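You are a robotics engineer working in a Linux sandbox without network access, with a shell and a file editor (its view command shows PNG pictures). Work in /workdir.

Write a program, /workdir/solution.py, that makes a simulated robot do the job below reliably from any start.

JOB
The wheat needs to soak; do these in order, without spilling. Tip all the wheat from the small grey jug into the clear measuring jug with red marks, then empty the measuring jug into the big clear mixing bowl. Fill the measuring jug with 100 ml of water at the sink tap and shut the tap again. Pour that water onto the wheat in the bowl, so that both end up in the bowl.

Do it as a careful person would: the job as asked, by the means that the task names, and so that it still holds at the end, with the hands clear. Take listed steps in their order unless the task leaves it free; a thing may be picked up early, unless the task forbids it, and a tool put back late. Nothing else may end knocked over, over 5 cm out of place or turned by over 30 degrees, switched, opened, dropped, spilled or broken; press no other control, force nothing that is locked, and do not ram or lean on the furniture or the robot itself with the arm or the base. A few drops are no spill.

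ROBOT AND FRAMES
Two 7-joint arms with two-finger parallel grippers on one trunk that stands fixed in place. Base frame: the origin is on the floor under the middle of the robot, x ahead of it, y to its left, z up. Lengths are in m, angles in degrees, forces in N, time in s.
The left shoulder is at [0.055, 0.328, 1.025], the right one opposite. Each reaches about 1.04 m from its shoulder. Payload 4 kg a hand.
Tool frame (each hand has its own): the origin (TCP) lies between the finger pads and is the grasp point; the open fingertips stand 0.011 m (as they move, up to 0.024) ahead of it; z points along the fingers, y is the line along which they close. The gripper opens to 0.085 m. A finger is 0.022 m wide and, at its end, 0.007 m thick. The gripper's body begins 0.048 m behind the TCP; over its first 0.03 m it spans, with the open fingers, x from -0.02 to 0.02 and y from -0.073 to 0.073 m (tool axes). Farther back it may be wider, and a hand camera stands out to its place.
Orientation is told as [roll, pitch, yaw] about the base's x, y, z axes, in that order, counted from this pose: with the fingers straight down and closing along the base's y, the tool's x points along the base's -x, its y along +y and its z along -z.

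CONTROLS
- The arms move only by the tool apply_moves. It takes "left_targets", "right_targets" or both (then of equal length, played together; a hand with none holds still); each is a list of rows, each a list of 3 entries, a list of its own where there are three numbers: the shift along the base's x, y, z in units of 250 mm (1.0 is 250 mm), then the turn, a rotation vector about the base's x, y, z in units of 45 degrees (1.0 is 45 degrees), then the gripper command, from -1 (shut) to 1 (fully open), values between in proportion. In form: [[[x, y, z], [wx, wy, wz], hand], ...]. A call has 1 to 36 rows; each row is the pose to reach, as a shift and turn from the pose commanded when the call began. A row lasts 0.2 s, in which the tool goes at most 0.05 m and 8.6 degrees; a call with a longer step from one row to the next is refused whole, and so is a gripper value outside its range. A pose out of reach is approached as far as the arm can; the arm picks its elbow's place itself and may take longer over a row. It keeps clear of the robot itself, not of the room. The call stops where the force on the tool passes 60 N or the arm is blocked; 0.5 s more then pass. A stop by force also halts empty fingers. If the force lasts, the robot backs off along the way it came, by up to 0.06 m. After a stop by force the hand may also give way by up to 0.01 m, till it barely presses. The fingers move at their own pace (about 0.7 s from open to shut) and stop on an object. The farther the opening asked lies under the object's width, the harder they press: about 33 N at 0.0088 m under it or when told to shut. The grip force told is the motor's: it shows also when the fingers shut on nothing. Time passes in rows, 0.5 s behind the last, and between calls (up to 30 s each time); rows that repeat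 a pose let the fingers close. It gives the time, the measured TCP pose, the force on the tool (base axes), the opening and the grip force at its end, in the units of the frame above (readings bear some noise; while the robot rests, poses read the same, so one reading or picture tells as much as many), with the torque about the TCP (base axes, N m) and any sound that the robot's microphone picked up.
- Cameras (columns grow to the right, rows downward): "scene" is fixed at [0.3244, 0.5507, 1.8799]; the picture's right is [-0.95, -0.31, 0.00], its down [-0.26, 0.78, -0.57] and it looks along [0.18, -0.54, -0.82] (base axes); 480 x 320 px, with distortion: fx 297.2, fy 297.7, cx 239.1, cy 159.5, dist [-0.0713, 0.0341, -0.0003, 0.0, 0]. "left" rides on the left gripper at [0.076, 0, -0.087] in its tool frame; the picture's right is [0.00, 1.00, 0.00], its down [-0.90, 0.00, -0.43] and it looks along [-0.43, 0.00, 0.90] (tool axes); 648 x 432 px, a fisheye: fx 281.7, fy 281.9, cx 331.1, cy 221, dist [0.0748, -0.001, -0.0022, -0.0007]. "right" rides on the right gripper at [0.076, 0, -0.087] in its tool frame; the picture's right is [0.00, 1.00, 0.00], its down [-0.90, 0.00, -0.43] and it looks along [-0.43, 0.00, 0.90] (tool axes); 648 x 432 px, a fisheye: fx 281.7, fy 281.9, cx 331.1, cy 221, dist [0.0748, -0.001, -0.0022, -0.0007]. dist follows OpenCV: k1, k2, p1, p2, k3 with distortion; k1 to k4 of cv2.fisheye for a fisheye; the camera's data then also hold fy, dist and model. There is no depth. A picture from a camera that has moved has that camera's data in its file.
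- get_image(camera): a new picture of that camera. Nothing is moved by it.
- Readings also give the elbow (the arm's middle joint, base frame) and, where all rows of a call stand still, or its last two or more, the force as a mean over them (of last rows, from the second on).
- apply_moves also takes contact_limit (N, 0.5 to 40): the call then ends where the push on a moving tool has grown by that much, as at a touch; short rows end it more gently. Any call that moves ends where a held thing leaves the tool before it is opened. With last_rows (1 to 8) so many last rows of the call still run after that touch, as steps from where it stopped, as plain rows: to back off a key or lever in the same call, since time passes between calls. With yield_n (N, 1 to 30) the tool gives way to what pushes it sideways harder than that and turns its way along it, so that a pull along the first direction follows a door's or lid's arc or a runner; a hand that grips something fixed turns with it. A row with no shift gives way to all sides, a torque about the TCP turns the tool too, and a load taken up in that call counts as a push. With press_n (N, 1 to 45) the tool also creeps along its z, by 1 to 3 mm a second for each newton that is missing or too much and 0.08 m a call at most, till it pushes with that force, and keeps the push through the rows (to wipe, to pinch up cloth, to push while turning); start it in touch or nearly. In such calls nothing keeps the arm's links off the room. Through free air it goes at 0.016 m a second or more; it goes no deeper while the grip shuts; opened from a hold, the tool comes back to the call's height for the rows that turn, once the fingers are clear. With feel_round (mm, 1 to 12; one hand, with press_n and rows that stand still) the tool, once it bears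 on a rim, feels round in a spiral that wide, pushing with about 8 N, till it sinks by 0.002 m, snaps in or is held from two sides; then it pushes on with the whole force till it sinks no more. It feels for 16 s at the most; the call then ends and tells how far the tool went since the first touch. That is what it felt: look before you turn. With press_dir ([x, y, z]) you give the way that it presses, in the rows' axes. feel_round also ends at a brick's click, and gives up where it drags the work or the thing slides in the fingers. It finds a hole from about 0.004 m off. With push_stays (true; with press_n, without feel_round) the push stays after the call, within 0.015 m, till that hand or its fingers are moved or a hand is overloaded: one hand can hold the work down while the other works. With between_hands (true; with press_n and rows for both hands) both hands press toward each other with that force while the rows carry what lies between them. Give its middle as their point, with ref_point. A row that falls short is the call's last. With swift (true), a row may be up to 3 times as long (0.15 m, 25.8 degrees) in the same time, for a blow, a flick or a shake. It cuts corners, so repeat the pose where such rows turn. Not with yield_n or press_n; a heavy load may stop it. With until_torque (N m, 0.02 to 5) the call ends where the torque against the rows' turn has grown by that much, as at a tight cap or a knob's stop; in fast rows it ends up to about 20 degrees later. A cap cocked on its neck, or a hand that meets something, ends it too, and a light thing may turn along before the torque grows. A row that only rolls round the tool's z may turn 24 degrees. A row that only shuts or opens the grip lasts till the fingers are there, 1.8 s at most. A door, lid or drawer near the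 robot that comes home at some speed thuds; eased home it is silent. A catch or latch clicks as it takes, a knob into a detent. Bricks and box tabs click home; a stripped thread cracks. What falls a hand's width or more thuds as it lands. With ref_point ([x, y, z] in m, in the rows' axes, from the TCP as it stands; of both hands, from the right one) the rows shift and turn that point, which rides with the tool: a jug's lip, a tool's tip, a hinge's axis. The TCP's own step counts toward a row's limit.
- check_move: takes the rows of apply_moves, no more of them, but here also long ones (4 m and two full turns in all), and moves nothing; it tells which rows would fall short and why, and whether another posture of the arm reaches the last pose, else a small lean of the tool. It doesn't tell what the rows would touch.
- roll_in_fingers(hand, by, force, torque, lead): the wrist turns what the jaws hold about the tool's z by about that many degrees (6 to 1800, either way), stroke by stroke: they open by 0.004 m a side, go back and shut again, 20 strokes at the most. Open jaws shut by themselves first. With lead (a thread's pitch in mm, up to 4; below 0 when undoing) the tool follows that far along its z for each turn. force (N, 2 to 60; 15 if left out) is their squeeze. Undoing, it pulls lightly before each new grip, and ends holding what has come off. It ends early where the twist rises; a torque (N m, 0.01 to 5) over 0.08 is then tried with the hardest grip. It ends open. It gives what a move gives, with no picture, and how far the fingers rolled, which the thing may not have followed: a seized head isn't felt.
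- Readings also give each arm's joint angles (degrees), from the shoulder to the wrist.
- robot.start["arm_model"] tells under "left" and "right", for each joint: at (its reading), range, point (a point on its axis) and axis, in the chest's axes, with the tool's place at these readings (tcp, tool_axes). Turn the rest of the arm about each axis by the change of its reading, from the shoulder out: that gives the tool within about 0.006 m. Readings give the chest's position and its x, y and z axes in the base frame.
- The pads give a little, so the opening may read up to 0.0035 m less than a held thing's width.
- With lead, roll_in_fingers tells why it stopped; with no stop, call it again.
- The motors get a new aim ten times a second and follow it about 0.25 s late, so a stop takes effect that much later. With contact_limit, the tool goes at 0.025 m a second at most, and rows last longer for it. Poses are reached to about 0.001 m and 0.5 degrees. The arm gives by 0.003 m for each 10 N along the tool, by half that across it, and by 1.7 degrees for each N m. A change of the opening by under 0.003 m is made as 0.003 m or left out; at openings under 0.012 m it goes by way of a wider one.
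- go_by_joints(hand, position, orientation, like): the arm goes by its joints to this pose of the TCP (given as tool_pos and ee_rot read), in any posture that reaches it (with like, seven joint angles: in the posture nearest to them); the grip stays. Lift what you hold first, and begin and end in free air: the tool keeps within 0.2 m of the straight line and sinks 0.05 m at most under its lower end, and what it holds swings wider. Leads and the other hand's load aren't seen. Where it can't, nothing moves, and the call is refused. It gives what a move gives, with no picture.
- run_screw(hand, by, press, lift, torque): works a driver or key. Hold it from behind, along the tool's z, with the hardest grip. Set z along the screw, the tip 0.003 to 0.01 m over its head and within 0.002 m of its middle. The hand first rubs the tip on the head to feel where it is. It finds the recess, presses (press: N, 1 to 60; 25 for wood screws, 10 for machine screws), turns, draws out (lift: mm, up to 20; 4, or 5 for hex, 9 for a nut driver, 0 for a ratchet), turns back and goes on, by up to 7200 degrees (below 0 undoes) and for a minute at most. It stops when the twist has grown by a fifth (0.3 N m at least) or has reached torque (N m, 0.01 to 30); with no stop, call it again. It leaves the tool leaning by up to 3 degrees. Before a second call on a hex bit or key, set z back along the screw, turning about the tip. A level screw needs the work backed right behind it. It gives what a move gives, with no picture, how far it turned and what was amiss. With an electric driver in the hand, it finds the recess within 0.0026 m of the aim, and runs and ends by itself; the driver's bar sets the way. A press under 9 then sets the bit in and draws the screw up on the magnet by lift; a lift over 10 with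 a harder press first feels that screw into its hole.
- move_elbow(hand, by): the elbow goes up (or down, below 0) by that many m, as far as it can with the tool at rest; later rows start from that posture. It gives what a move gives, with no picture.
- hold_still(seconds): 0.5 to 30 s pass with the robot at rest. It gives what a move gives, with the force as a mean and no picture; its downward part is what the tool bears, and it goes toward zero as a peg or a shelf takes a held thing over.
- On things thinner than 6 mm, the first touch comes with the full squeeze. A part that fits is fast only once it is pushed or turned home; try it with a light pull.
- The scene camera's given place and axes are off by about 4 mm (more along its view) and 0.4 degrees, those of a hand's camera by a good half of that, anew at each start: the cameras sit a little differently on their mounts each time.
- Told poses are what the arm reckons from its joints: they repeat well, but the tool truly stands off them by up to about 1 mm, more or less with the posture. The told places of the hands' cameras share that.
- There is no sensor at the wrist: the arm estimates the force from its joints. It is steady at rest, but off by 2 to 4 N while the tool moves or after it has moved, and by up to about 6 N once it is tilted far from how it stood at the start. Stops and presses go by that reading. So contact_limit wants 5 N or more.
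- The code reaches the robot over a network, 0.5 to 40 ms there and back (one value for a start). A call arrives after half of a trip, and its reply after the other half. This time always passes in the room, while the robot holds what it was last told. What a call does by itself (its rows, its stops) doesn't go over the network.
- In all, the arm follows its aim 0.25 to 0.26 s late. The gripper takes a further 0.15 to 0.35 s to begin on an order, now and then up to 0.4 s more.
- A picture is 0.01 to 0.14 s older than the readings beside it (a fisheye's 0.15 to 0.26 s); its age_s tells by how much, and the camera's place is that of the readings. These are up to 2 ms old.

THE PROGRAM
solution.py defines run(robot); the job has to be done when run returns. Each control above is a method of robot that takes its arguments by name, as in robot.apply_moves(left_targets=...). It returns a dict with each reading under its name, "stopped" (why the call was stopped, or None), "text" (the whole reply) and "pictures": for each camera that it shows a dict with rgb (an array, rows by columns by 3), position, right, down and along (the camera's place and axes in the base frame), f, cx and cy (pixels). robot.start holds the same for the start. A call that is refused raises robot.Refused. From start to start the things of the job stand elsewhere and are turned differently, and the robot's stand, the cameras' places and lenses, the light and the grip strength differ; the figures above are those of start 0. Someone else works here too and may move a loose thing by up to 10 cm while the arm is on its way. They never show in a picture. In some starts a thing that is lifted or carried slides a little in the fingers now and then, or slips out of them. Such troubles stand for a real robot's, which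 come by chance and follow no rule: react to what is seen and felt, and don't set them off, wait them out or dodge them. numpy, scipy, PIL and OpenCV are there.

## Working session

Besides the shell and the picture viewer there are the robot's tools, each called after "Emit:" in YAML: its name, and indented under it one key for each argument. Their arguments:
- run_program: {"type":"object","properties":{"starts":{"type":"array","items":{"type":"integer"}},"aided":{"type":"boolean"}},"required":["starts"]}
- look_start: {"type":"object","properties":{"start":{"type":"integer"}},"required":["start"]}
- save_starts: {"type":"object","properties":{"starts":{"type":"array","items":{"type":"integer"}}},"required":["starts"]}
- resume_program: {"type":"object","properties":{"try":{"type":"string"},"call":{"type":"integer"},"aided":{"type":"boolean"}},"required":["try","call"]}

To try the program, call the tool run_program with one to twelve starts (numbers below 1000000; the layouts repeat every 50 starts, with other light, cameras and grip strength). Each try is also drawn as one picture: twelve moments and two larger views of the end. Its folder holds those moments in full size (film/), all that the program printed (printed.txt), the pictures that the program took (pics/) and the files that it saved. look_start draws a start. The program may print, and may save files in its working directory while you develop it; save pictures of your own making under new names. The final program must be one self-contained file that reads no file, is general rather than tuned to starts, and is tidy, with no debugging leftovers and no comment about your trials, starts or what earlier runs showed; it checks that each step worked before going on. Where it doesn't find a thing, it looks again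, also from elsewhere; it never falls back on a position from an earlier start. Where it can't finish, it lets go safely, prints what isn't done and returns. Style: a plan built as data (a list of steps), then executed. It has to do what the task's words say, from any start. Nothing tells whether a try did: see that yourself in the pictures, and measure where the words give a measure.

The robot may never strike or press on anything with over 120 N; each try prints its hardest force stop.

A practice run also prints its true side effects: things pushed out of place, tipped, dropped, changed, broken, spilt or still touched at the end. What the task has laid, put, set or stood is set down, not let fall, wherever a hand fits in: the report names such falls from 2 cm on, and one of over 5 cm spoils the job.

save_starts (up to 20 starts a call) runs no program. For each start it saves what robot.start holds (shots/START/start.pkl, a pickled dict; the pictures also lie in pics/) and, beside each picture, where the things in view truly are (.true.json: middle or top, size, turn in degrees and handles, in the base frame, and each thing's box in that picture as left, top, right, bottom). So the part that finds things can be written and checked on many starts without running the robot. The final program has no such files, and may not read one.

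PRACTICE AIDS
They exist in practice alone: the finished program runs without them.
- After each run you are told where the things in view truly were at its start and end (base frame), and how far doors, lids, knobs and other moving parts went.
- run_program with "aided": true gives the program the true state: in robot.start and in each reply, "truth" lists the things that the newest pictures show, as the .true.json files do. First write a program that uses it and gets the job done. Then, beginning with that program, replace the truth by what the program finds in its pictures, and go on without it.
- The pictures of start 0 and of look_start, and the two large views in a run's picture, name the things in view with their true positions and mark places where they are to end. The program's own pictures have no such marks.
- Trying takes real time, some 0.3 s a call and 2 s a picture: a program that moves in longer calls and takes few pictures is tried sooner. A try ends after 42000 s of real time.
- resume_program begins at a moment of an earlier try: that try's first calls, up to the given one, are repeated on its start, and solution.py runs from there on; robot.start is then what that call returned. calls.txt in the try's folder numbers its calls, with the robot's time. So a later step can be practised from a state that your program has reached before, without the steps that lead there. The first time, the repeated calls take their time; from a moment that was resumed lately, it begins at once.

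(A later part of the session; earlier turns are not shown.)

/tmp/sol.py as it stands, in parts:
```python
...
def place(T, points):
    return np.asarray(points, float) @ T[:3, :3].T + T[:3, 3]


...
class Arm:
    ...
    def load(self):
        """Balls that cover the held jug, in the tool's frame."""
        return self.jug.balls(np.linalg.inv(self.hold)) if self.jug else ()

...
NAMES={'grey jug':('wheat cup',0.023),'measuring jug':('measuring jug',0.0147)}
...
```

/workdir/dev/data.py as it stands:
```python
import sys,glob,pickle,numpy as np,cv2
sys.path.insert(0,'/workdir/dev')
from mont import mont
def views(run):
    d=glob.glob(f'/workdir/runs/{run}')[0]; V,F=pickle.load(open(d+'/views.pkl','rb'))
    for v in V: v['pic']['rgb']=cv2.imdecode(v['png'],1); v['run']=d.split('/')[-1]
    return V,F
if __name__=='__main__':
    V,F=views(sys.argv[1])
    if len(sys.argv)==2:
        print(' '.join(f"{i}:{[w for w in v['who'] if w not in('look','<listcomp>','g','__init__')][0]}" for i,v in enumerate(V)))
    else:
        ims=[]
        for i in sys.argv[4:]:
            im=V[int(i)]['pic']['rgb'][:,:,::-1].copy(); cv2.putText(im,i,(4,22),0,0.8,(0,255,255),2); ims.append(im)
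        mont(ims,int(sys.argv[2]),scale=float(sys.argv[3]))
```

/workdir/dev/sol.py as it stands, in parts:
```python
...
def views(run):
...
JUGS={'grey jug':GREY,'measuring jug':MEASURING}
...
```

View /tmp/a.png

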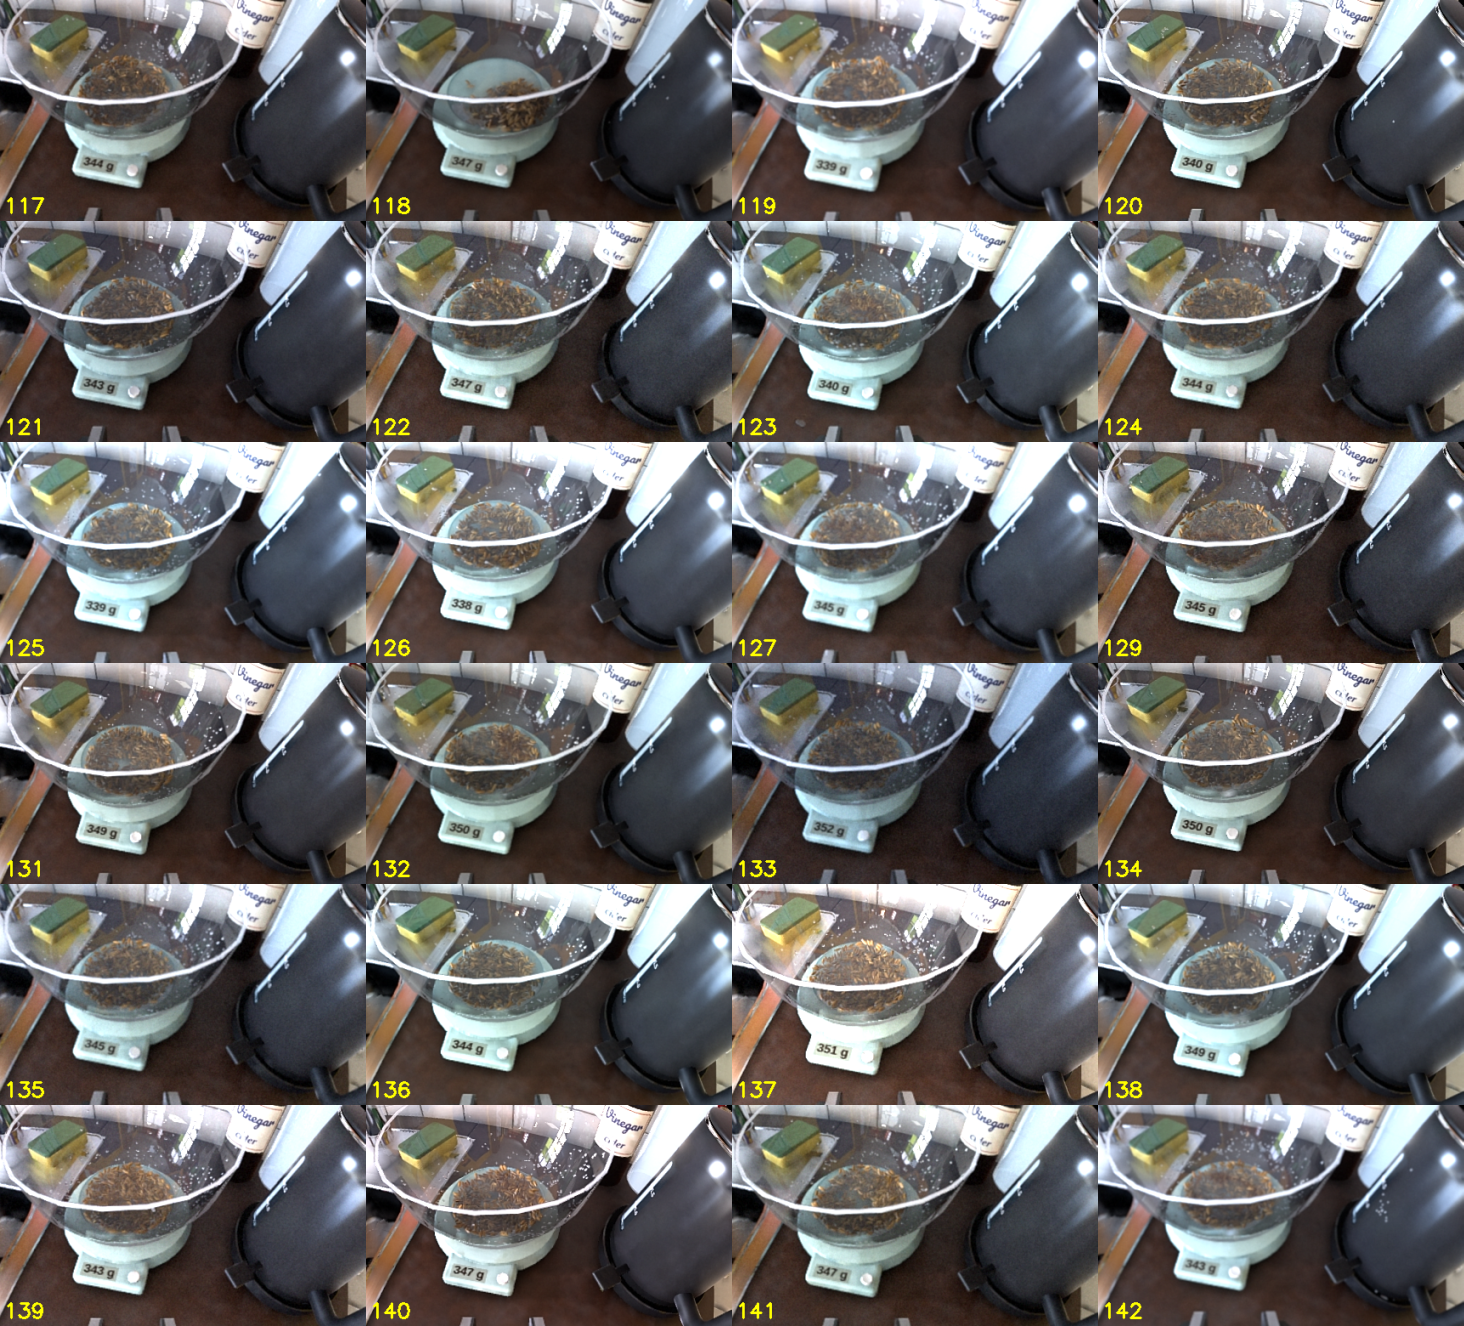

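```bash
cd /workdir/dev; export OMP_NUM_THREADS=1; cat > /tmp/t5.py <<'E'
import sys; sys.path.insert(0,'/workdir/dev')
from sol import *
R={'g':[],'m':[]}
for d in sorted(glob.glob('/workdir/runs/02[23]_*')):
    V,F=pickle.load(open(d+'/views.pkl','rb'))
    for f in F:
        if f[0]=='find_hold' and f[3] is not None:
            j=JUGS[f[2][0]]; v=V[f[1][0]]; t=[t for t in v['truth'] or [] if t['name']==NAMES[j.name][0]]
            if t: R[j.name[0]].append((f[4][-1],1000*np.linalg.norm(place(v['tool']@np.linalg.inv(f[3]),(NAMES[j.name][1],0,j.height/2))-t[0]['centre'])))
for k,r in R.items():
    r=np.array(r)
    for lo,hi in ((.43,.46),(.46,.48),(.48,.50),(.50,.53),(.53,.56),(.56,.6),(.6,1)):
        e=r[(r[:,0]>lo)&(r[:,0]<=hi),1]; print(k,lo,hi,len(e),np.sort(e).round().astype(int).tolist()[-16:])
E
python /tmp/t5.py
```

```text
g 0.43 0.46 0 []
g 0.46 0.48 0 []
g 0.48 0.5 0 []
g 0.5 0.53 0 []
g 0.53 0.56 2 [2, 4]
g 0.56 0.6 10 [1, 2, 2, 2, 3, 3, 3, 3, 3, 4]
g 0.6 1 73 [3, 3, 3, 3, 3, 3, 3, 3, 3, 3, 4, 4, 4, 4, 4, 4]
m 0.43 0.46 12 [2, 4, 5, 6, 6, 8, 8, 8, 9, 12, 13, 14]
m 0.46 0.48 10 [2, 3, 4, 5, 6, 6, 7, 8, 8, 10]
m 0.48 0.5 8 [2, 2, 4, 5, 6, 7, 7, 9]
m 0.5 0.53 18 [3, 3, 3, 4, 5, 5, 5, 5, 5, 5, 5, 6, 6, 7, 7, 8]
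m 0.53 0.56 18 [3, 3, 3, 4, 4, 4, 5, 5, 5, 6, 7, 7, 7, 7, 8, 9]
m 0.56 0.6 28 [3, 3, 3, 4, 4, 4, 4, 4, 4, 5, 5, 5, 5, 6, 7, 10]
m 0.6 1 45 [3, 3, 3, 3, 3, 3, 3, 3, 3, 4, 4, 4, 4, 4, 4, 6]
```

```bash
cd /workdir && ls dev && cat dev/build.sh && grep -n "0\.44" dev/p5_vision.py && wc -l dev/p*_*.py
```

```text
am4.py
base.py
build.sh
calib.py
cam.py
data.py
dbg.py
drift.py
evalc.py
evalh.py
evalhold.py
evalu.py
evalv.py
exits.py
exp.sh
exp_cal.py
exp_common.py
exp_exit.py
exp_floor.py
exp_pinch.py
exp_pour.py
exp_tap.py
explore.py
fake.py
flows.py
harness.py
held.py
holds.py
kin.py
log.py
margins.py
mkexp.py
mont.py
old_arm.txt
old_job.txt
p1_geometry.py
p2_room.py
p3_arm.py
p4_things.py
p5_vision.py
p6_job.py
scale.py
show.py
sol.py
stations.py
tools_truth.py
water.py
water_more.txt
zfit.py
#!/bin/sh
# build.sh final | seen
cd /workdir; cat dev/p[1-9]_*.py > /tmp/sol.py
case $1 in seen) cat dev/harness.py >> /tmp/sol.py;; esac
python -m py_compile /tmp/sol.py && cp /tmp/sol.py solution.py
252:    return np.linalg.inv(found) @ tool if likeness(jug, view, found) > 0.44 else None
  111 dev/p1_geometry.py
   58 dev/p2_room.py
  240 dev/p3_arm.py
   83 dev/p4_things.py
  260 dev/p5_vision.py
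  522 dev/p6_job.py
 1274 total
```

```bash
cd /workdir && cat dev/p1_geometry.py dev/p2_room.py dev/p3_arm.py dev/p4_things.py
```

```text
from dataclasses import dataclass
from itertools import permutations, product
from typing import Callable

import cv2
import numpy as np
from scipy.spatial.transform import Rotation

X, Y, Z = np.eye(3)
FINGERS_DOWN = np.diag([-1.0, 1.0, -1.0])
COUNTER = 0.903


class Trouble(Exception):
    """A step cannot be done."""


class NoWay(Trouble):
    """An arm cannot get to where it is wanted."""


def first_way(action, options, complaint):
    """Do something with the first of some options that the arm has a way for."""
    for option in options:
        try:
            return action(option)
        except NoWay:
            continue
    raise NoWay(complaint)


# ---------------------------------------------------------------- geometry

def unit(v):
    v = np.asarray(v, float)
    return v / np.linalg.norm(v, axis=-1, keepdims=True)


def bearing(degrees):
    a = np.radians(degrees)
    return np.stack([np.cos(a), np.sin(a), 0 * a], -1)


def wrap(degrees):
    return (degrees + 180.0) % 360.0 - 180.0


def spin(axis, degrees):
    return Rotation.from_rotvec(unit(axis) * np.radians(degrees)).as_matrix()


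def pose(position=(0, 0, 0), rotation=np.eye(3)):
    T = np.eye(4)
    T[:3, :3], T[:3, 3] = rotation, position
    return T


def place(T, points):
    return np.asarray(points, float) @ T[:3, :3].T + T[:3, 3]


def shifted(T, by):
    return pose(by) @ T


def backed(T, distance):
    return T @ pose(-distance * Z)


def turned(T, point, axis, degrees):
    return pose(point, spin(axis, degrees)) @ pose(-np.asarray(point)) @ T


def standing(x, y, yaw):
    return pose((x, y, COUNTER), spin(Z, yaw))


def yaw_of(T):
    return np.degrees(np.arctan2(T[1, 0], T[0, 0]))


def pointing(heading, dip, roll=0.0):
    """Tool axes for fingers along a heading, dipped; with no roll the camera is on top."""
    return spin(Z, heading) @ spin(Y, dip) @ spin(X, roll) @ np.column_stack([Z, -Y, X])


def gap(A, B):
    """Distance and angle between two poses."""
    turn = Rotation.from_matrix(B[:3, :3] @ A[:3, :3].T).magnitude()
    return np.linalg.norm(B[:3, 3] - A[:3, 3]), np.degrees(turn)


def between(A, B, share):
    turn = Rotation.from_matrix(B[:3, :3] @ A[:3, :3].T).as_rotvec()
    return pose(A[:3, 3] + share * (B[:3, 3] - A[:3, 3]), Rotation.from_rotvec(share * turn).as_matrix() @ A[:3, :3])


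def resample(path, step, angle, ease=False):
    """Poses along a path, behind its first, at most a step and an angle apart."""
    lengths = [max(d / step, a / angle, 1e-6) for d, a in (gap(A, B) for A, B in zip(path, path[1:]))]
    marks = np.concatenate([[0], np.cumsum(lengths)])
    count = int(np.ceil(marks[-1])) + (3 if ease else 0)
    pace = np.ones(max(count, 1))
    if ease:
        pace = np.minimum(1, np.minimum(np.arange(1, count + 1), np.arange(count, 0, -1)) / 4)
    out = []
    for s in np.cumsum(pace) / pace.sum() * marks[-1]:
        i = min(np.searchsorted(marks, s), len(lengths)) - 1
        out.append(between(path[i], path[i + 1], min(1.0, (s - marks[i]) / lengths[i])))
    return out


# ---------------------------------------------------------------- the kitchen
# Fixed fittings, measured from the front right corner of the sink's steel top.

KITCHEN_EDGES = [  # the ends of straight edges at the height of the counter
    ((-0.088, -0.46), (-0.088, 0.80)), ((-0.08, -0.471), (0.40, -0.471)),                # counter
    ((0.0, 0.01), (0.0, 0.85)), ((0.01, 0.0), (0.22, 0.0)), ((0.47, 0.10), (0.47, 0.58)),  # the sink's top
    ((0.033, 0.29), (0.033, 0.51)), ((0.38, 0.29), (0.38, 0.51)),                        # big basin
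    ((0.08, 0.24), (0.33, 0.24)), ((0.08, 0.558), (0.33, 0.558)),
    ((0.045, 0.07), (0.045, 0.16)), ((0.292, 0.07), (0.292, 0.16)),                      # small basin
    ((0.08, 0.037), (0.26, 0.037)), ((0.08, 0.198), (0.26, 0.198))]
LEVER_END, LEVER_PIVOT = np.array([0.345, 0.20, 1.055]), np.array([0.43, 0.20, 1.03])
OUTLET = np.array([0.26, 0.312, 1.033])
BOXES = [  # lower and upper corners
    ((-0.09, -1.00, 0.00), (0.60, 2.00, 0.905)),   # counter
    ((0.17, -0.21, 0.90), (0.39, -0.01, 0.932)),   # scale
    ((0.12, -0.25, 1.48), (0.60, 2.00, 2.50)),     # wall cupboard
    ((0.30, -1.00, 1.38), (0.60, -0.25, 2.50)),    # wall shelf
    ((0.40, -1.00, 0.90), (0.60, 0.12, 1.50)),     # what hangs and stands at the wall
    ((0.44, 0.12, 0.90), (0.60, 0.40, 1.50)),
    ((0.36, 0.40, 0.90), (0.60, 2.00, 1.50)),
    ((0.12, 0.64, 0.90), (0.60, 2.00, 1.12)),      # draining board
    ((0.00, -0.90, 0.80), (0.27, -0.58, 1.07)),    # toaster
    ((-1.50, -1.50, 0.00), (0.60, -0.90, 2.50)),   # door
    ((-0.34, -0.90, 1.00), (-0.15, -0.82, 1.08)),  # its handle
]
POSTS = [  # x, y, radius, foot, top
    (0.312, -0.35, 0.085, 0.90, 1.15),   # kettle
    (0.200, -0.38, 0.035, 0.90, 1.11),   # its handle
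    (0.260, 0.312, 0.020, 1.03, 1.077),  # the tap's spout
    (0.300, 0.284, 0.015, 1.01, 1.07),
    (0.420, 0.200, 0.025, 0.90, 1.05),   # the tap's column
]
OWN_BOXES = [((-0.20, -0.45, 0.60), (0.18, 0.45, 0.76))]
OWN_POSTS = [(-0.10, 0.0, 0.06, 0.0, 1.9), (0.0, 0.0, 0.13, 1.68, 1.95)]


class Obstacles:
    """Boxes, upright cylinders and balls in the base frame."""

    def __init__(self, corner, posts=(), balls=()):
        at = np.append(corner, 0)
        self.boxes = np.array([np.array(b) + at for b in BOXES] + OWN_BOXES)
        self.posts = np.array([np.add(p, [*corner, 0, 0, 0]) for p in POSTS] + OWN_POSTS + list(posts))
        self.balls = np.reshape(balls, (-1, 4))

    def distance(self, points):
        p = points[..., None, :].astype(np.float32)
        out = np.maximum(self.boxes[:, 0] - p, p - self.boxes[:, 1])
        best = (np.linalg.norm(np.maximum(out, 0), axis=-1) + np.minimum(out.max(-1), 0)).min(-1)
        across = np.linalg.norm(p[..., :2] - self.posts[:, :2], axis=-1) - self.posts[:, 2]
        along = np.maximum(self.posts[:, 3] - p[..., 2], p[..., 2] - self.posts[:, 4])
        to_posts = np.hypot(np.maximum(across, 0), np.maximum(along, 0)) + np.minimum(np.maximum(across, along), 0)
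        best = np.minimum(best, to_posts.min(-1))
        if len(self.balls):
            best = np.minimum(best, (np.linalg.norm(p - self.balls[:, :3], axis=-1) - self.balls[:, 3]).min(-1))
        return best


# ---------------------------------------------------------------- the arms

HAND_BALLS = np.array([  # tool frame: x, y, z, radius
    (0, 0.025, -0.005, 0.016), (0, -0.025, -0.005, 0.016),
    (0, 0.048, -0.06, 0.027), (0, -0.048, -0.06, 0.027),
    (-0.009, 0, -0.10, 0.046), (0, 0, -0.15, 0.045), (0, 0, -0.20, 0.045), (0, 0, -0.255, 0.048),
    (0.08, 0, -0.095, 0.022), (0.058, 0.025, -0.15, 0.03), (0.058, -0.025, -0.15, 0.03)])
LINK_RADIUS = 0.06
OPEN = 0.085
ROW_TIME = 0.2


class Chain:
    """Kinematics of one arm, for many postures at once; angles in radians."""

    def __init__(self, model, chest):
        self.zero, self.limits = np.radians(model['at']), np.radians(model['range'])
        self.points, self.axes = np.array(model['point']) + chest, unit(model['axis'])
        self.tool = pose(np.array(model['tcp']) + chest, np.array(model['tool_axes']).T)
        self.cross = np.array([np.cross(np.eye(3), a) for a in self.axes])

    def forward(self, q):
        T = np.tile(np.eye(4), (len(q), 1, 1))
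        points, axes = np.zeros((2, len(q), 7, 3))
        for j, K in enumerate(self.cross):
            R = T[:, :3, :3]
            points[:, j], axes[:, j] = R @ self.points[j] + T[:, :3, 3], R @ self.axes[j]
            d = (q[:, j] - self.zero[j])[:, None, None]
            T[:, :3, :3] = R @ (np.eye(3) + np.sin(d) * K + (1 - np.cos(d)) * (K @ K))
            T[:, :3, 3] = points[:, j] - T[:, :3, :3] @ self.points[j]
        return T @ self.tool, points, axes

    def solve(self, q, goal, rounds):
        """Least-motion steps toward a tool pose; gives the postures and what they miss by."""
        for done in range(rounds + 1):
            T, points, axes = self.forward(q)
            turn = Rotation.from_matrix(goal[:3, :3] @ T[:, :3, :3].transpose(0, 2, 1)).as_rotvec()
            error = np.concatenate([goal[:3, 3] - T[:, :3, 3], 0.3 * turn], 1)
            if done == rounds or np.abs(error).max() < 3e-4:
                return q, np.linalg.norm(error, axis=1)
            J = np.concatenate([np.cross(axes, T[:, None, :3, 3] - points), 0.3 * axes], 2)
            step = (J @ np.linalg.solve(J.transpose(0, 2, 1) @ J + 4e-4 * np.eye(6), error[..., None]))[..., 0]
            step /= np.maximum(1, np.abs(step).max(1, keepdims=True) / 0.4)
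            q = np.clip(q + step, self.limits[:, 0], self.limits[:, 1])

    def postures(self, goal):
        """Distinct postures, with the elbow up, that put the tool at a pose."""
        q = np.random.default_rng(0).uniform(*self.limits.T, (160, 7)) * [0.35, 0.2, 0.25, 0.9, 0.8, 0.8, 0.8] + 0.4 * np.eye(7)[1]
        q, miss = self.solve(q, goal, 30)
        q = q[(miss < 1e-3) & (np.abs(q[:, 0]) < 1.7) & (q[:, 1] > -0.5) & (np.abs(q[:, 2]) < 1.3)]
        return q[np.unique(np.round(q / 0.3), axis=0, return_index=True)[1]]

    def balls(self, q, extra=()):
        """Centres and radii of balls that cover the arm from its upper half to the fingers."""
        T, points, _ = self.forward(q)
        shoulder, elbow, wrist = points[:, 1], points[:, 3], points[:, 5]
        links = [shoulder + s * (elbow - shoulder) for s in (0.5, 0.75, 1)]
        links += [elbow + s * (wrist - elbow) for s in (0.25, 0.5, 0.75, 1)]
        carried = np.vstack([HAND_BALLS, np.reshape(extra, (-1, 4))])
        hand = carried[:, :3] @ T[:, :3, :3].transpose(0, 2, 1) + T[:, None, :3, 3]
        return np.concatenate([np.stack(links, 1), hand], 1), np.append([LINK_RADIUS] * len(links), carried[:, 3])

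    def room(self, q, obstacles, extra=()):
        """Least clearance of each posture; the links have to keep more than the hand."""
        centres, radii = self.balls(q, extra)
        free = obstacles.distance(centres) - radii
        free[:, :7] -= 0.02
        own = np.linalg.norm(centres[:, 6:, :2] - self.points[0, :2], axis=-1) - 0.06
        own = np.hypot(np.maximum(own, 0), np.maximum(centres[:, 6:, 2] - 1.09, 0)) - radii[6:]
        return np.minimum(free.min(1), own.min(1))

    def merit(self, q, path, obstacles):
        """How well each posture goes on along a path: clear, within the limits and without swinging."""
        slack, room = np.full((2, len(q)), np.inf)
        miss, swing = np.zeros((2, len(q)))
        for goal in [path[0]] + resample(path, 0.04, 10):
            before = q
            q, off = self.solve(q, goal, 4)
            miss, swing = np.maximum(miss, off), np.maximum(swing, np.abs(q - before).max(1))
            margin = np.minimum(q - self.limits[:, 0], self.limits[:, 1] - q) * [1, 1.5, 1, 3, 1, 3, 1]
            slack, room = np.minimum(slack, margin.min(1)), np.minimum(room, self.room(q, obstacles))
        score = np.minimum(slack, 0.6) + 10 * np.minimum(room, 0.04) - np.maximum(swing - 0.2, 0)
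        return np.where((miss < 0.003) & (room > 0) & (slack > 0.04), score, -np.inf)

    def route(self, start, end, obstacles, extra=()):
        """Postures by way of which the joints go from one posture to another, keeping a load upright."""
        floor = min(0.03, self.room(np.array([start, end]), obstacles, extra).min() - 0.003)
        up = self.forward(end[None])[0][0, 2, :3]

        def clear(a, b):
            q = np.linspace(a, b, 6 + int(np.abs(b - a).max() / 0.07))
            upright = not len(extra) or (self.forward(q)[0][:, 2, :3] @ up).min() > np.cos(np.radians(25))
            return upright and self.room(q, obstacles, extra).min() > floor

        if clear(start, end):
            return [end]
        rng = np.random.default_rng(1)
        vias = (start + end) / 2 + rng.normal(size=(600, 7)) * rng.uniform(0.1, 0.9, (600, 1))
        vias = np.clip(vias, self.limits[:, 0] + 0.1, self.limits[:, 1] - 0.1)
        vias = vias[self.room(vias, obstacles, extra) > 0.04]
        for via in sorted(vias, key=lambda v: np.linalg.norm(v - start) + np.linalg.norm(v - end)):
            if clear(start, via) and clear(via, end):
                return [via, end]
        return None


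class Arm:
    """One arm with its hand, what it holds, and what was last told and read."""

    def __init__(self, robot, side, readings):
        self.robot, self.side, self.readings = robot, side, readings
        self.chain = Chain(robot.start['arm_model'][side], np.array(robot.start['chest position']))
        self.aim, self.opening = self.at, OPEN
        picture = robot.start['pictures'][side]
        self.mount = find_mount(picture, self.at)
        self.seen = readings['t'], View(picture, self.at, OPEN, self.mount)  # the camera's last view, with its time
        self.jug = self.hold = None  # the jug in the hand, and the tool's pose in that jug's frame
        self.gripped = 0.0           # the fingers' width when they took it
        self.lost = None             # a jug that has slipped from them, with its last pose

    def read(self, name):
        return np.array(self.readings[f'{self.side}_{name}'])

    @property
    def at(self):
        turn = Rotation.from_euler('xyz', self.read('ee_rot'), degrees=True).as_matrix()
        return pose(self.read('tool_pos'), turn @ FINGERS_DOWN)

    @property
    def joints(self):
        return np.radians(self.read('joint angles'))

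    @property
    def width(self):
        return float(self.read('gripper_width'))

    @property
    def carried(self):
        """The pose of the held jug."""
        return self.aim @ np.linalg.inv(self.hold)

    @property
    def load(self):
        """Balls that cover the held jug, in the tool's frame."""
        return self.jug.balls(np.linalg.inv(self.hold)) if self.jug else ()

    def take_reply(self, reply, aim):
        self.readings.update(reply)
        self.aim = self.at if reply['stopped'] else aim
        if self.jug and self.width < 0.45 * self.gripped:
            self.lost, self.jug = (self.jug, self.carried), None
            raise Trouble(f'the {self.lost[0].name} slipped out of the {self.side} hand')
        return reply['stopped']

    def look(self):
        if self.seen[0] != self.readings['t']:
            picture = self.robot.get_image(camera=self.side)['pictures'][self.side]
            self.seen = self.readings['t'], View(picture, self.at, self.width, self.mount)
        return self.seen[1]

    def see_hold(self):
        """Measure how the jug lies in the fingers; tells whether it has slid."""
        found = find_hold(self.jug, self.look(), self.at)
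        if found is None:
            return False
        (distance, turn), self.hold = gap(self.hold, found), found
        return distance > 0.005 or turn > 4

    def holds(self, point):
        """Tool poses in the held jug's frame that put a point of it right, and make up for all, half or none of its lean."""
        turns = [between(self.jug.hook, self.hold, share)[:3, :3] for share in (1, 0.5, 0)]
        return [pose(point - R @ place(np.linalg.inv(self.hold), point), R) for R in turns]

    def play(self, poses, **options):
        """One call of rows; tells why it was stopped, if it was."""
        rows = [[((T[:3, 3] - self.aim[:3, 3]) / 0.25).tolist(),
                 (Rotation.from_matrix(T[:3, :3] @ self.aim[:3, :3].T).as_rotvec() / (np.pi / 4)).tolist(),
                 2 * self.opening / OPEN - 1] for T in poses]
        return self.take_reply(self.robot.apply_moves(**{f'{self.side}_targets': rows}, **options), poses[-1])

    def follow(self, *path, step=0.03, angle=6.0, rows=30):
        """Go along a path through free air, with a short rest after so many rows."""
        poses = resample([self.aim, *path], step, angle, ease=True)
        for part in np.array_split(poses, -(-len(poses) // rows)):
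            stopped = self.play(part)
            distance, turn = gap(self.at, part[-1])
            if stopped or distance > 0.012 or turn > 4:
                raise Trouble(f'the {self.side} arm did not get where it was sent ({stopped or "fell short"})')

    def retrace(self, path):
        """Go back to the head of a path, from wherever on it the hand is."""
        poses = [path[0]] + resample(path, 0.01, 5)
        nearest = np.argmin([np.dot(gap(T, self.aim), (200, 1)) for T in poses])
        self.follow(*poses[nearest::-1], step=0.02)

    def feel(self, goal, step=0.005):
        """Go slowly to a pose or to a touch; tells whether it got there."""
        return not self.play(resample([self.aim, goal], step, 2), contact_limit=8)

    def set_opening(self, opening):
        if opening != self.opening:
            self.opening = opening
            self.play([self.aim] * 5)

    def choices(self, paths, obstacles):
        """The paths that can be followed, each by its index with a posture to begin it in; the best first."""
        found = []
        for index, path in enumerate(paths):
            nearest, miss = self.chain.solve(self.joints[None], path[0], 30)
            q = np.vstack([self.chain.postures(path[0]), nearest[miss < 1e-3]])
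            if len(q):
                score = self.chain.merit(q, path, obstacles) - 0.06 * np.linalg.norm(q - self.joints, axis=1)
                score -= 0.05 * np.abs(q[:, 0]) + 0.08 * np.abs(q[:, 2]) + 0.04 * np.abs(q[:, 4])
                found += [(s, index, posture) for s, posture in zip(score, q) if np.isfinite(s)]
        return [choice[1:] for choice in sorted(found, key=lambda choice: -choice[0])]

    def swing(self, q):
        """Go by the joints to a posture, in stretches short enough to keep to the straight way."""
        for via in np.linspace(self.joints, q, 2 + int(np.abs(q - self.joints).max() / 1.2))[1:]:
            T = self.chain.forward(via[None])[0][0]
            angles = Rotation.from_matrix(T[:3, :3] @ FINGERS_DOWN).as_euler('xyz', degrees=True)
            stopped = self.take_reply(self.robot.go_by_joints(
                hand=self.side, position=T[:3, 3].tolist(), orientation=angles.tolist(), like=np.degrees(via).tolist()), T)
            if stopped:
                raise Trouble(f'the {self.side} arm was stopped ({stopped})')

    def begin(self, paths, obstacles, on_path=None):
        """Go to the head of the best of some paths, in a posture that suits all of it; gives its index."""
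        for index, q in self.choices(paths, on_path or obstacles)[:12]:
            route = self.chain.route(self.joints, q, obstacles, self.load)
            if route is None:
                continue
            try:
                for posture in route:
                    self.swing(posture)
                return index
            except self.robot.Refused:
                continue
        raise NoWay(f'the {self.side} arm has no clear way')


# ---------------------------------------------------------------- the jugs
# A jug's frame lies under its middle, with x toward the handle.

HOOK_WIDTHS = (0.006, 0.021)               # least and most that the fingers read on a handle
HOOK_HEIGHTS = (0.0, 0.0, 0.0015, -0.0015)  # by which they are raised to go into it, attempt by attempt
UNHOOK_HEIGHTS = (-0.0005, -0.002, -0.003)  # and to come out


@dataclass(frozen=True, eq=False)
class Jug:
    name: str
    wall: tuple       # radius and height, from the foot to the rim
    lip: float        # how far the spout reaches from the axis
    spout: float      # half the angle that the spout takes of the rim
    handle: tuple     # its middle line: x and z
    section: tuple    # half the handle's thickness and width
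    opaque: bool
    hand: str         # the hand that pours with it
    bar: tuple        # where that hand takes the handle: x and z
    dip: float        # of its fingers there
    fork: float       # their opening on the way into the handle and out of it
    from_above: tuple # grips for standing it elsewhere
    opening: float    # of the fingers before such a grip
    widths: tuple     # least and most that the fingers read in such a grip
    headings: tuple   # of that hand while it pours
    station: tuple    # where it stands ready, in the kitchen's frame: x, y and yaw

    @property
    def radius(self):
        return max(r for r, _ in self.wall)

    @property
    def height(self):
        return self.wall[-1][1]

    @property
    def hook(self):
        """The grip for pouring: one finger inside the handle, the other outside."""
        return backed(pose((self.bar[0], 0, self.bar[1]), pointing(90 if self.hand == 'right' else -90, self.dip)), 0.004)

    def balls(self, T):
        """Balls that cover the jug at a pose."""
        r, h = self.radius, self.height
        own = [(*(0.55 * r * bearing(a) + z * Z), 0.52 * r) for a in range(0, 360, 60) for z in np.linspace(0.52 * r, h - 0.4 * r, 4)]
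        own += [(x, 0, z, 0.012) for x, z in self.handle] + [(0.01 - self.lip, 0, h - 0.005, 0.011)]
        return np.column_stack([place(T, np.array(own)[:, :3]), np.array(own)[:, 3]])


GREY = Jug(
    name='grey jug', lip=0.043, spout=36, opaque=True, section=(0.006, 0.0065),
    wall=((0.029, 0.0), (0.0345, 0.010), (0.036, 0.025), (0.0335, 0.042), (0.0323, 0.06), (0.034, 0.0775)),
    handle=((0.041, 0.064), (0.064, 0.0625), (0.0725, 0.0568), (0.077, 0.045), (0.0736, 0.0306), (0.0663, 0.0235), (0.044, 0.02)),
    hand='right', bar=(0.075, 0.041), dip=10, fork=0.04, headings=(85, 80, 90), station=(-0.005, -0.335, -45),
    from_above=tuple(pose((0, 0, 0.045), pointing(heading, 90)) for heading in (0, 180)),
    opening=0.085, widths=(0.058, 0.078))
MEASURING = Jug(
    name='measuring jug', lip=0.0715, spout=33, opaque=False, section=(0.005, 0.0115),
    wall=((0.0488, 0.0), (0.059, 0.1463)),
    handle=((0.062, 0.134), (0.0855, 0.133), (0.0952, 0.1222), (0.0972, 0.105), (0.0947, 0.069), (0.0939, 0.03)),
    hand='left', bar=(0.0965, 0.095), dip=18, fork=0.028, headings=(-10, -5, -15), station=(0.018, -0.158, 40),
    from_above=tuple(pose(rotation=spin(Z, side)) @ pose((0.057, 0, 0.13), spin(Y, 4) @ pointing(90, dip, roll))
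                     for side in (70, -70, 120, -120) for dip, roll in ((90, 0), (90, 180), (72, 0), (108, 180))),
    opening=0.04, widths=(0.0015, 0.012))
BOWL_RADIUS, BOWL_RIM, BOWL_FLOOR = 0.115, 1.061, 0.94
BOWL_PLACE = (0.29, -0.11)  # the scale, in the kitchen's frame


def pouring(jug, mouth, radius, heading, tilts):
    """Poses of a jug that tips over its spout into a round mouth, with its wall and foot clear of that rim.

    The jug swings a little as it tips, so that the hand keeps its heading.
    """
    side, inset, poses = (1 if jug.hand == 'right' else -1), 0.2 * radius, []
    for tilt in tilts:
        a = np.radians(tilt)
        toward = heading + side * (90 + jug.dip * np.sin(a))
        over_rim = min(jug.height * np.cos(a), (radius - inset) / max(np.tan(a), 1e-3)) if tilt < 90 else 0.0
        height = 0.1 * radius + 0.004 + over_rim + 0.015 * np.clip((120 - tilt) / 40, 0, 1)
        R = spin(np.cross(Z, bearing(toward)), tilt) @ spin(Z, toward + 180)
        poses.append(pose(mouth + height * Z - inset * bearing(toward) - R @ (-jug.lip, 0, jug.height), R))
    return poses
```

```bash
cd /workdir && cat dev/p5_vision.py
```

```text
# ---------------------------------------------------------------- seeing
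# A thing is found where the edges of its model, drawn into the pictures, run along edges there.

BLURS = (0.0, 1.5, 3.5)  # pixels; from a close fit to a wide search
FINGER_EDGES = 0.001 * np.array([  # the ends of straight edges of one open finger, in the tool's frame
    ((9.9, 50.3, 8.0), (9.9, 50.5, -24.0)), ((9.9, 44.7, 8.0), (9.9, 44.7, -24.0)),
    ((9.9, 45.1, 10.8), (9.9, 49.7, 10.4)), ((9.9, 45.1, -25.4), (9.9, 49.7, -25.4)),
    ((-12.1, 43.8, 9.4), (-12.1, 43.4, -20.0)), ((2.9, 45.1, 16.7), (-10.1, 43.9, 13.8)),
    ((17.9, 41.0, -35.9), (17.9, 18.6, -61.8)), ((17.9, 49.8, -41.8), (17.9, 38.6, -56.5)),
    ((12.4, 73.4, -41.8), (12.4, 69.8, -67.7)), ((12.4, 61.2, -42.8), (12.4, 58.1, -67.7)),
    ((13.9, 7.6, -50.6), (13.9, 14.1, -50.4))])


class View:
    """A picture with its camera, and how strongly edges run in each direction in it."""

    def __init__(self, picture, tool=None, opening=None, mount=(0, 0, 0)):
        self.rgb, self.eye = picture['rgb'], picture['position'] + (0 if tool is None else tool[:3, :3] @ mount)
        self.axes = np.array([picture['right'], picture['down'], picture['along']])
        self.focus, self.middle = np.array([picture['f'], picture['fy']]), np.array([picture['cx'], picture['cy']])
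        self.bend, self.fisheye = picture['dist'], picture['model'] == 'fisheye'
        self.free = self.unhidden(tool, opening)
        image = cv2.GaussianBlur(np.log(self.rgb.astype(np.float32) + 15), (0, 0), 0.9)
        gx, gy = cv2.Scharr(image, -1, 1, 0), cv2.Scharr(image, -1, 0, 1)
        tensor = np.stack([(gy * gy - gx * gx).sum(2), (-2 * gx * gy).sum(2), (gx * gx + gy * gy).sum(2)], 2)
        tensor = cv2.GaussianBlur(tensor, (0, 0), 0.7)
        grain = np.percentile(tensor[..., 2][self.free > 0], 25)
        field = np.dstack([tensor[..., :2] / (tensor[..., 2:] + 6 * grain), np.ones_like(self.free)]) * self.free[..., None]
        self.fields = [cv2.GaussianBlur(field, (0, 0), blur) if blur else field for blur in BLURS]

    def project(self, points):
        q = (points - self.eye) @ self.axes.T
        r, k = np.hypot(q[..., 0], q[..., 1]) + 1e-9, self.bend
        t = np.arctan2(r, q[..., 2]) if self.fisheye else r / np.maximum(q[..., 2], 1e-3)
        t = np.minimum(t, 1.7)
        return q[..., :2] * (t * (1 + t * t * (k[0] + t * t * (k[1] + t * t * k[2] * self.fisheye))) / r)[..., None] * self.focus + self.middle

    def unhidden(self, tool, opening):
        """Pixels that show the room, not the hand or the lens's dark border."""
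        free = np.zeros(self.rgb.shape[:2], np.float32)
        cv2.circle(free, np.round(self.middle).astype(int).tolist(), 345, 1, -1)
        if tool is None:
            return free
        pad, ahead = opening / 2, 0.013 * (1 - (opening / OPEN) ** 2)
        outlines = [  # half the width in x, and corners in y and z
            (0.013, [(pad + y, ahead + z) for y in (-0.001, 0.011) for z in (-0.03, 0.013)]),
            (0.019, [(pad, ahead - 0.033), (pad + 0.01, ahead - 0.029), (pad + 0.033, ahead - 0.038), (0.066, -0.08), (0.0, -0.08), (0.0, -0.05)])]
        for half, corners in outlines:
            for side in (-1, 1):
                solid = np.array([(x, side * y, z) for x in (-half, half) for y, z in corners])
                pixels = self.project(place(tool, np.linspace(solid[:, None], solid[None], 5).reshape(-1, 3)))
                cv2.fillConvexPoly(free, cv2.convexHull(pixels.astype(np.int32)), 0)
        return free

    def sample(self, image, pixels):
        flat = pixels.astype(np.float32).reshape(-1, pixels.shape[-2], 2)
        return cv2.remap(image, flat, None, cv2.INTER_LINEAR).reshape(*pixels.shape[:-1], -1)

    def support(self, points, tangents, blur):
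        """For each point, how well an edge runs along its tangent (-1 to 1), and whether it is in sight."""
        pixels = self.project(points)
        u, v = np.moveaxis(self.project(points + 0.001 * tangents) - pixels, -1, 0)
        field = self.sample(self.fields[blur], pixels)
        return (field[..., 0] * (u * u - v * v) + field[..., 1] * 2 * u * v) / (u * u + v * v + 1e-9), field[..., 2]


def grid(*spans):
    return np.stack(np.meshgrid(*spans, indexing='ij'), -1).reshape(-1, len(spans))


def around(reach, step):
    return np.arange(-round(reach / step), round(reach / step) + 1) * step


def peaks(guesses, scores, apart, count):
    """The best guesses that lie apart from each other."""
    found, scores = [], scores.copy()
    for _ in range(count):
        found.append(guesses[scores.argmax()])
        scores[(np.abs(guesses - found[-1]) < apart).all(1)] = -np.inf
    return found


def climb(score, guess, steps):
    """Refine a guess on ever finer grids; gives it with its score."""
    for blur, shrink in ((1, 1.0), (1, 0.5), (0, 0.4), (0, 0.2)):
        guesses = guess + grid(*[around(2 * step, step) for step in steps]) * shrink
        scores = score(guesses, blur)
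        guess = guesses[scores.argmax()]
    return guess, scores.max()


def find_mount(picture, tool):
    """How far a hand's camera sits off its told place, from where it shows the open fingers."""
    view, edges = View(picture), np.concatenate([FINGER_EDGES, FINGER_EDGES * (1, -1, 1)])
    points = np.linspace(edges[:, 0], edges[:, 1], 7).reshape(-1, 3)
    tangents = np.tile(unit(edges[:, 1] - edges[:, 0]), (7, 1)) @ tool[:3, :3].T

    def score(guesses, blur):
        return view.support(place(tool, points - guesses[:, None]), tangents, blur)[0].mean(1)

    guesses = grid(*[around(0.008, 0.001)] * 3)
    mount, quality = climb(score, guesses[score(guesses, 2).argmax()], [0.0006] * 3)
    return mount if quality > 0.45 else np.zeros(3)


def find_outline(views, points, tangents, near, reach):
    """Where a flat outline lies, within a reach of a place; gives that and its mean support."""
    def score(guesses, blur):
        moved = points + np.pad(guesses, ((0, 0), (0, 1)))[:, None]
        return sum(view.support(moved, tangents, blur)[0].mean(1) for view in views)

    guesses = near + grid(around(reach, 0.008), around(reach, 0.008))
    best = max((climb(score, guess, (0.003, 0.003)) for guess in peaks(guesses, score(guesses, 2), 0.02, 4)), key=lambda fit: fit[1])[0]
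    support, sight = np.sum([view.support((points + np.append(best, 0))[None], tangents, 0) for view in views], (0, 2, 3))
    return best, support / max(sight, 0.3 * len(points))


def find_corner(views, near, reach):
    """The corner of the sink's top, from the edges of the counter and the basins."""
    lines = [np.linspace((*a, COUNTER), (*b, COUNTER), int(np.linalg.norm(np.subtract(a, b)) / 0.025)) for a, b in KITCHEN_EDGES]
    tangents = np.vstack([unit(np.gradient(line, axis=0)) for line in lines])
    corner, quality = find_outline(views, np.vstack(lines), tangents, near, reach)
    return corner if quality > 0.35 else None


def find_bowl(views, near):
    angles = np.arange(0, 360, 5.0)
    middle, quality = find_outline(views, (BOWL_RADIUS - 0.002) * bearing(angles) + BOWL_RIM * Z, bearing(angles + 90), near, 0.12)
    return middle if quality > 0.35 else None


def outline(jug, eyes, whole=True):
    """The edges of a jug as seen from some places in its frame: points, tangents and weights.

    Without whole, only those that stay the same however it is turned.
    """
    radii, heights = np.array(jug.wall).T
    parts = []

    def add(points, tangents, weight, shown=1.0):
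        points = np.broadcast_to(points, (len(eyes), *points.shape[-2:]))
        parts.append((points, np.broadcast_to(tangents, points.shape), np.broadcast_to(shown * weight / points.shape[1], points.shape[:2])))

    angles = np.arange(0, 360, 5.0 if whole else 12.0)
    spout = (jug.lip - radii[-1]) * np.clip(1 - np.abs(angles - 180) / jug.spout, 0, 1) ** 1.5 * whole
    rim = (radii[-1] - 0.0005 + spout)[:, None] * bearing(angles) + jug.height * Z
    add(rim, unit(np.roll(rim, -1, 0) - np.roll(rim, 1, 0)), 3.0)

    angles = np.arange(0, 360, 15.0)
    facing = (unit(eyes[:, :2]) @ bearing(angles)[:, :2].T > 0) * (eyes[:, 2:] < 1.5 * np.hypot(eyes[:, :1], eyes[:, 1:2]))
    add(radii[0] * bearing(angles) + 0.002 * Z, bearing(angles + 90), 1.0, facing if jug.opaque else 1.0)

    z = np.linspace(0.003, jug.height - 0.003, 12)
    r = np.interp(z, heights, radii)
    slope = np.gradient(r, z)
    cosine = (r + slope * (eyes[:, 2:] - z)) / np.hypot(eyes[:, :1], eyes[:, 1:2])
    for side in (-1, 1):
        angles = np.degrees(np.arctan2(eyes[:, 1:2], eyes[:, :1]) + side * np.arccos(np.clip(cosine, -1, 1)))
        points = r[:, None] * bearing(angles) + z[:, None] * Z
        add(points, unit(np.cross(bearing(angles) - slope[:, None] * Z, points - eyes[:, None])), 0.75, np.abs(cosine) < 1)

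    if whole:
        knots = np.array([(x, 0, z) for x, z in jug.handle])
        line = np.vstack([np.linspace(a, b, 3, endpoint=False) for a, b in zip(knots, knots[1:])])
        along = unit(np.gradient(line, axis=0))
        across = unit(np.cross(along, line - eyes[:, None]) + 1e-9)
        reach = np.hypot(jug.section[0] * np.hypot(across[..., 0], across[..., 2]), jug.section[1] * across[..., 1])
        for side in (-1, 1):
            points = line + side * reach[..., None] * across
            add(points, along, 1.5, ~behind(jug, points, eyes) if jug.opaque else 1.0)
    return [np.concatenate(part, 1) for part in zip(*parts)]


def behind(jug, points, eyes):
    """Whether a jug's body lies between points and the eye."""
    way = points[..., None, :] + unit(eyes[:, None] - points)[..., None, :] * np.arange(0.01, 0.13, 0.01)[:, None]
    return ((np.hypot(way[..., 0], way[..., 1]) < jug.radius - 0.002) & (way[..., 2] < jug.height)).any(-1)


def agreement(jug, view, poses, blur, whole=True):
    """For some poses of a jug: the support of its edges in a view, and how much of them is in sight."""
    if len(poses) > 800:
        return np.hstack([agreement(jug, view, part, blur, whole) for part in np.array_split(poses, len(poses) // 400)])
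    axes, origins = poses[:, :3, :3].transpose(0, 2, 1), poses[:, :3, 3]
    points, tangents, weights = outline(jug, (axes @ (view.eye - origins)[..., None])[..., 0], whole)
    support, sight = view.support(points @ axes + origins[:, None], tangents @ axes, blur)
    return (support * weights).sum(1), (sight * weights).sum(1)


def likeness(jug, view, at):
    """How well a view bears out a jug at a pose, from 0 to 1."""
    support, sight = agreement(jug, view, at[None], 0)
    return support[0] / max(sight[0], 4.0)


def poses_from(shifts, turns):
    poses = np.tile(np.eye(4), (len(shifts), 1, 1))
    poses[:, :3, :3], poses[:, :3, 3] = Rotation.from_rotvec(np.radians(turns)).as_matrix(), shifts
    return poses


def fit_standing(jug, views, xs, ys, yaws=np.arange(-180, 180, 3.0)):
    """The best pose of a jug that stands on a patch of the counter. An edge in sight that isn't there counts against it."""
    def score(guesses, blur, whole=True):
        poses = poses_from(guesses * (1, 1, 0) + COUNTER * Z, guesses * Z)
        support, sight = np.sum([agreement(jug, view, poses, blur, whole) for view in views], 0)
        return support - 0.25 * whole * sight

    spots, fits = grid(xs, ys, [0.0]), []
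    for spot in peaks(spots, score(spots, 2, False), (0.015, 0.015, 1), 6):
        spots = spot + grid(around(0.006, 0.002), around(0.006, 0.002), [0.0])
        turns = spots[score(spots, 1, False).argmax()] + grid([0.0], [0.0], yaws)
        fits += [climb(score, guess, (0.002, 0.002, 2.0)) for guess in peaks(turns, score(turns, 1), (1, 1, 20), 2)]
    return standing(*max(fits, key=lambda fit: fit[1])[0])


def find_jug(jug, views, corner):
    """A jug's pose on the counter; the fewer the views, the clearer they have to show it."""
    found = fit_standing(jug, views, corner[0] + np.arange(-0.10, 0.24, 0.006), corner[1] + np.arange(-0.56, 0.14, 0.006))
    clear = sorted(likeness(jug, view, found) for view in views)[::-1]
    return found if clear[0] > 0.62 or (len(clear) > 1 and clear[1] > 0.42) else None


def confirm_jug(jug, view, near, reach=0.024, turn=15):
    """A jug's pose, if a view shows it close to where it was expected."""
    found = fit_standing(jug, [view], *(near[:2, 3:] + around(reach, 0.004)), yaw_of(near) + around(turn, 3))
    return found if likeness(jug, view, found) > 0.4 and gap(found, near)[0] < reach else None


def find_hold(jug, view, tool):
    """The tool's pose in the frame of a jug that it holds by the handle, where that may have slid and turned."""
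    grasp = pose((jug.bar[0], 0, jug.bar[1]))

    def poses(guesses):
        return tool @ np.linalg.inv(jug.hook) @ grasp @ poses_from(guesses[:, :3], guesses[:, 3:]) @ np.linalg.inv(grasp)

    def score(guesses, blur):
        return agreement(jug, view, poses(guesses), blur)[0] - 0.1 * ((guesses / (0.004, 0.02, 0.02, 20, 20, 20)) ** 2).sum(1)

    slid = grid([0.0], around(0.016, 0.004), around(0.02, 0.004), around(24, 4), around(24, 4), [0.0])
    swung = grid([0.0], [0.0], around(0.02, 0.004), around(24, 4), around(24, 4), around(36, 4))
    steps, fits = np.array([0.002, 0.002, 0.002, 2, 2, 2]) * grid(*[(-1, 0, 1)] * 6), []
    for guess in [guess for some in (slid, swung) for guess in peaks(some, score(some, 2), (1, 0.009, 0.009, 9, 9, 9), 3)]:
        for blur, shrink in ((2, 1), (1, 1), (1, 0.7), (1, 0.5), (1, 0.5), (0, 0.3)):
            scores = score(guess + shrink * steps, blur)
            guess = guess + shrink * steps[scores.argmax()]
        fits.append((scores.max(), poses(guess[None])[0]))
    found = max(fits, key=lambda fit: fit[0])[1]
    return np.linalg.inv(found) @ tool if likeness(jug, view, found) > 0.44 else None


def brownness(view, middle, radius):
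    """For the spots of a level disc, how much more red than blue they show: about 0.3 for wheat."""
    spots = grid(around(radius, 0.002), around(radius, 0.002), [0.0])
    pixels = view.project(middle + spots[np.linalg.norm(spots, axis=1) <= radius])
    red, _, blue = view.sample(cv2.GaussianBlur(view.rgb.astype(np.float32), (0, 0), 1.0), pixels).T
    return (red - blue) / (red + blue + 4)
```

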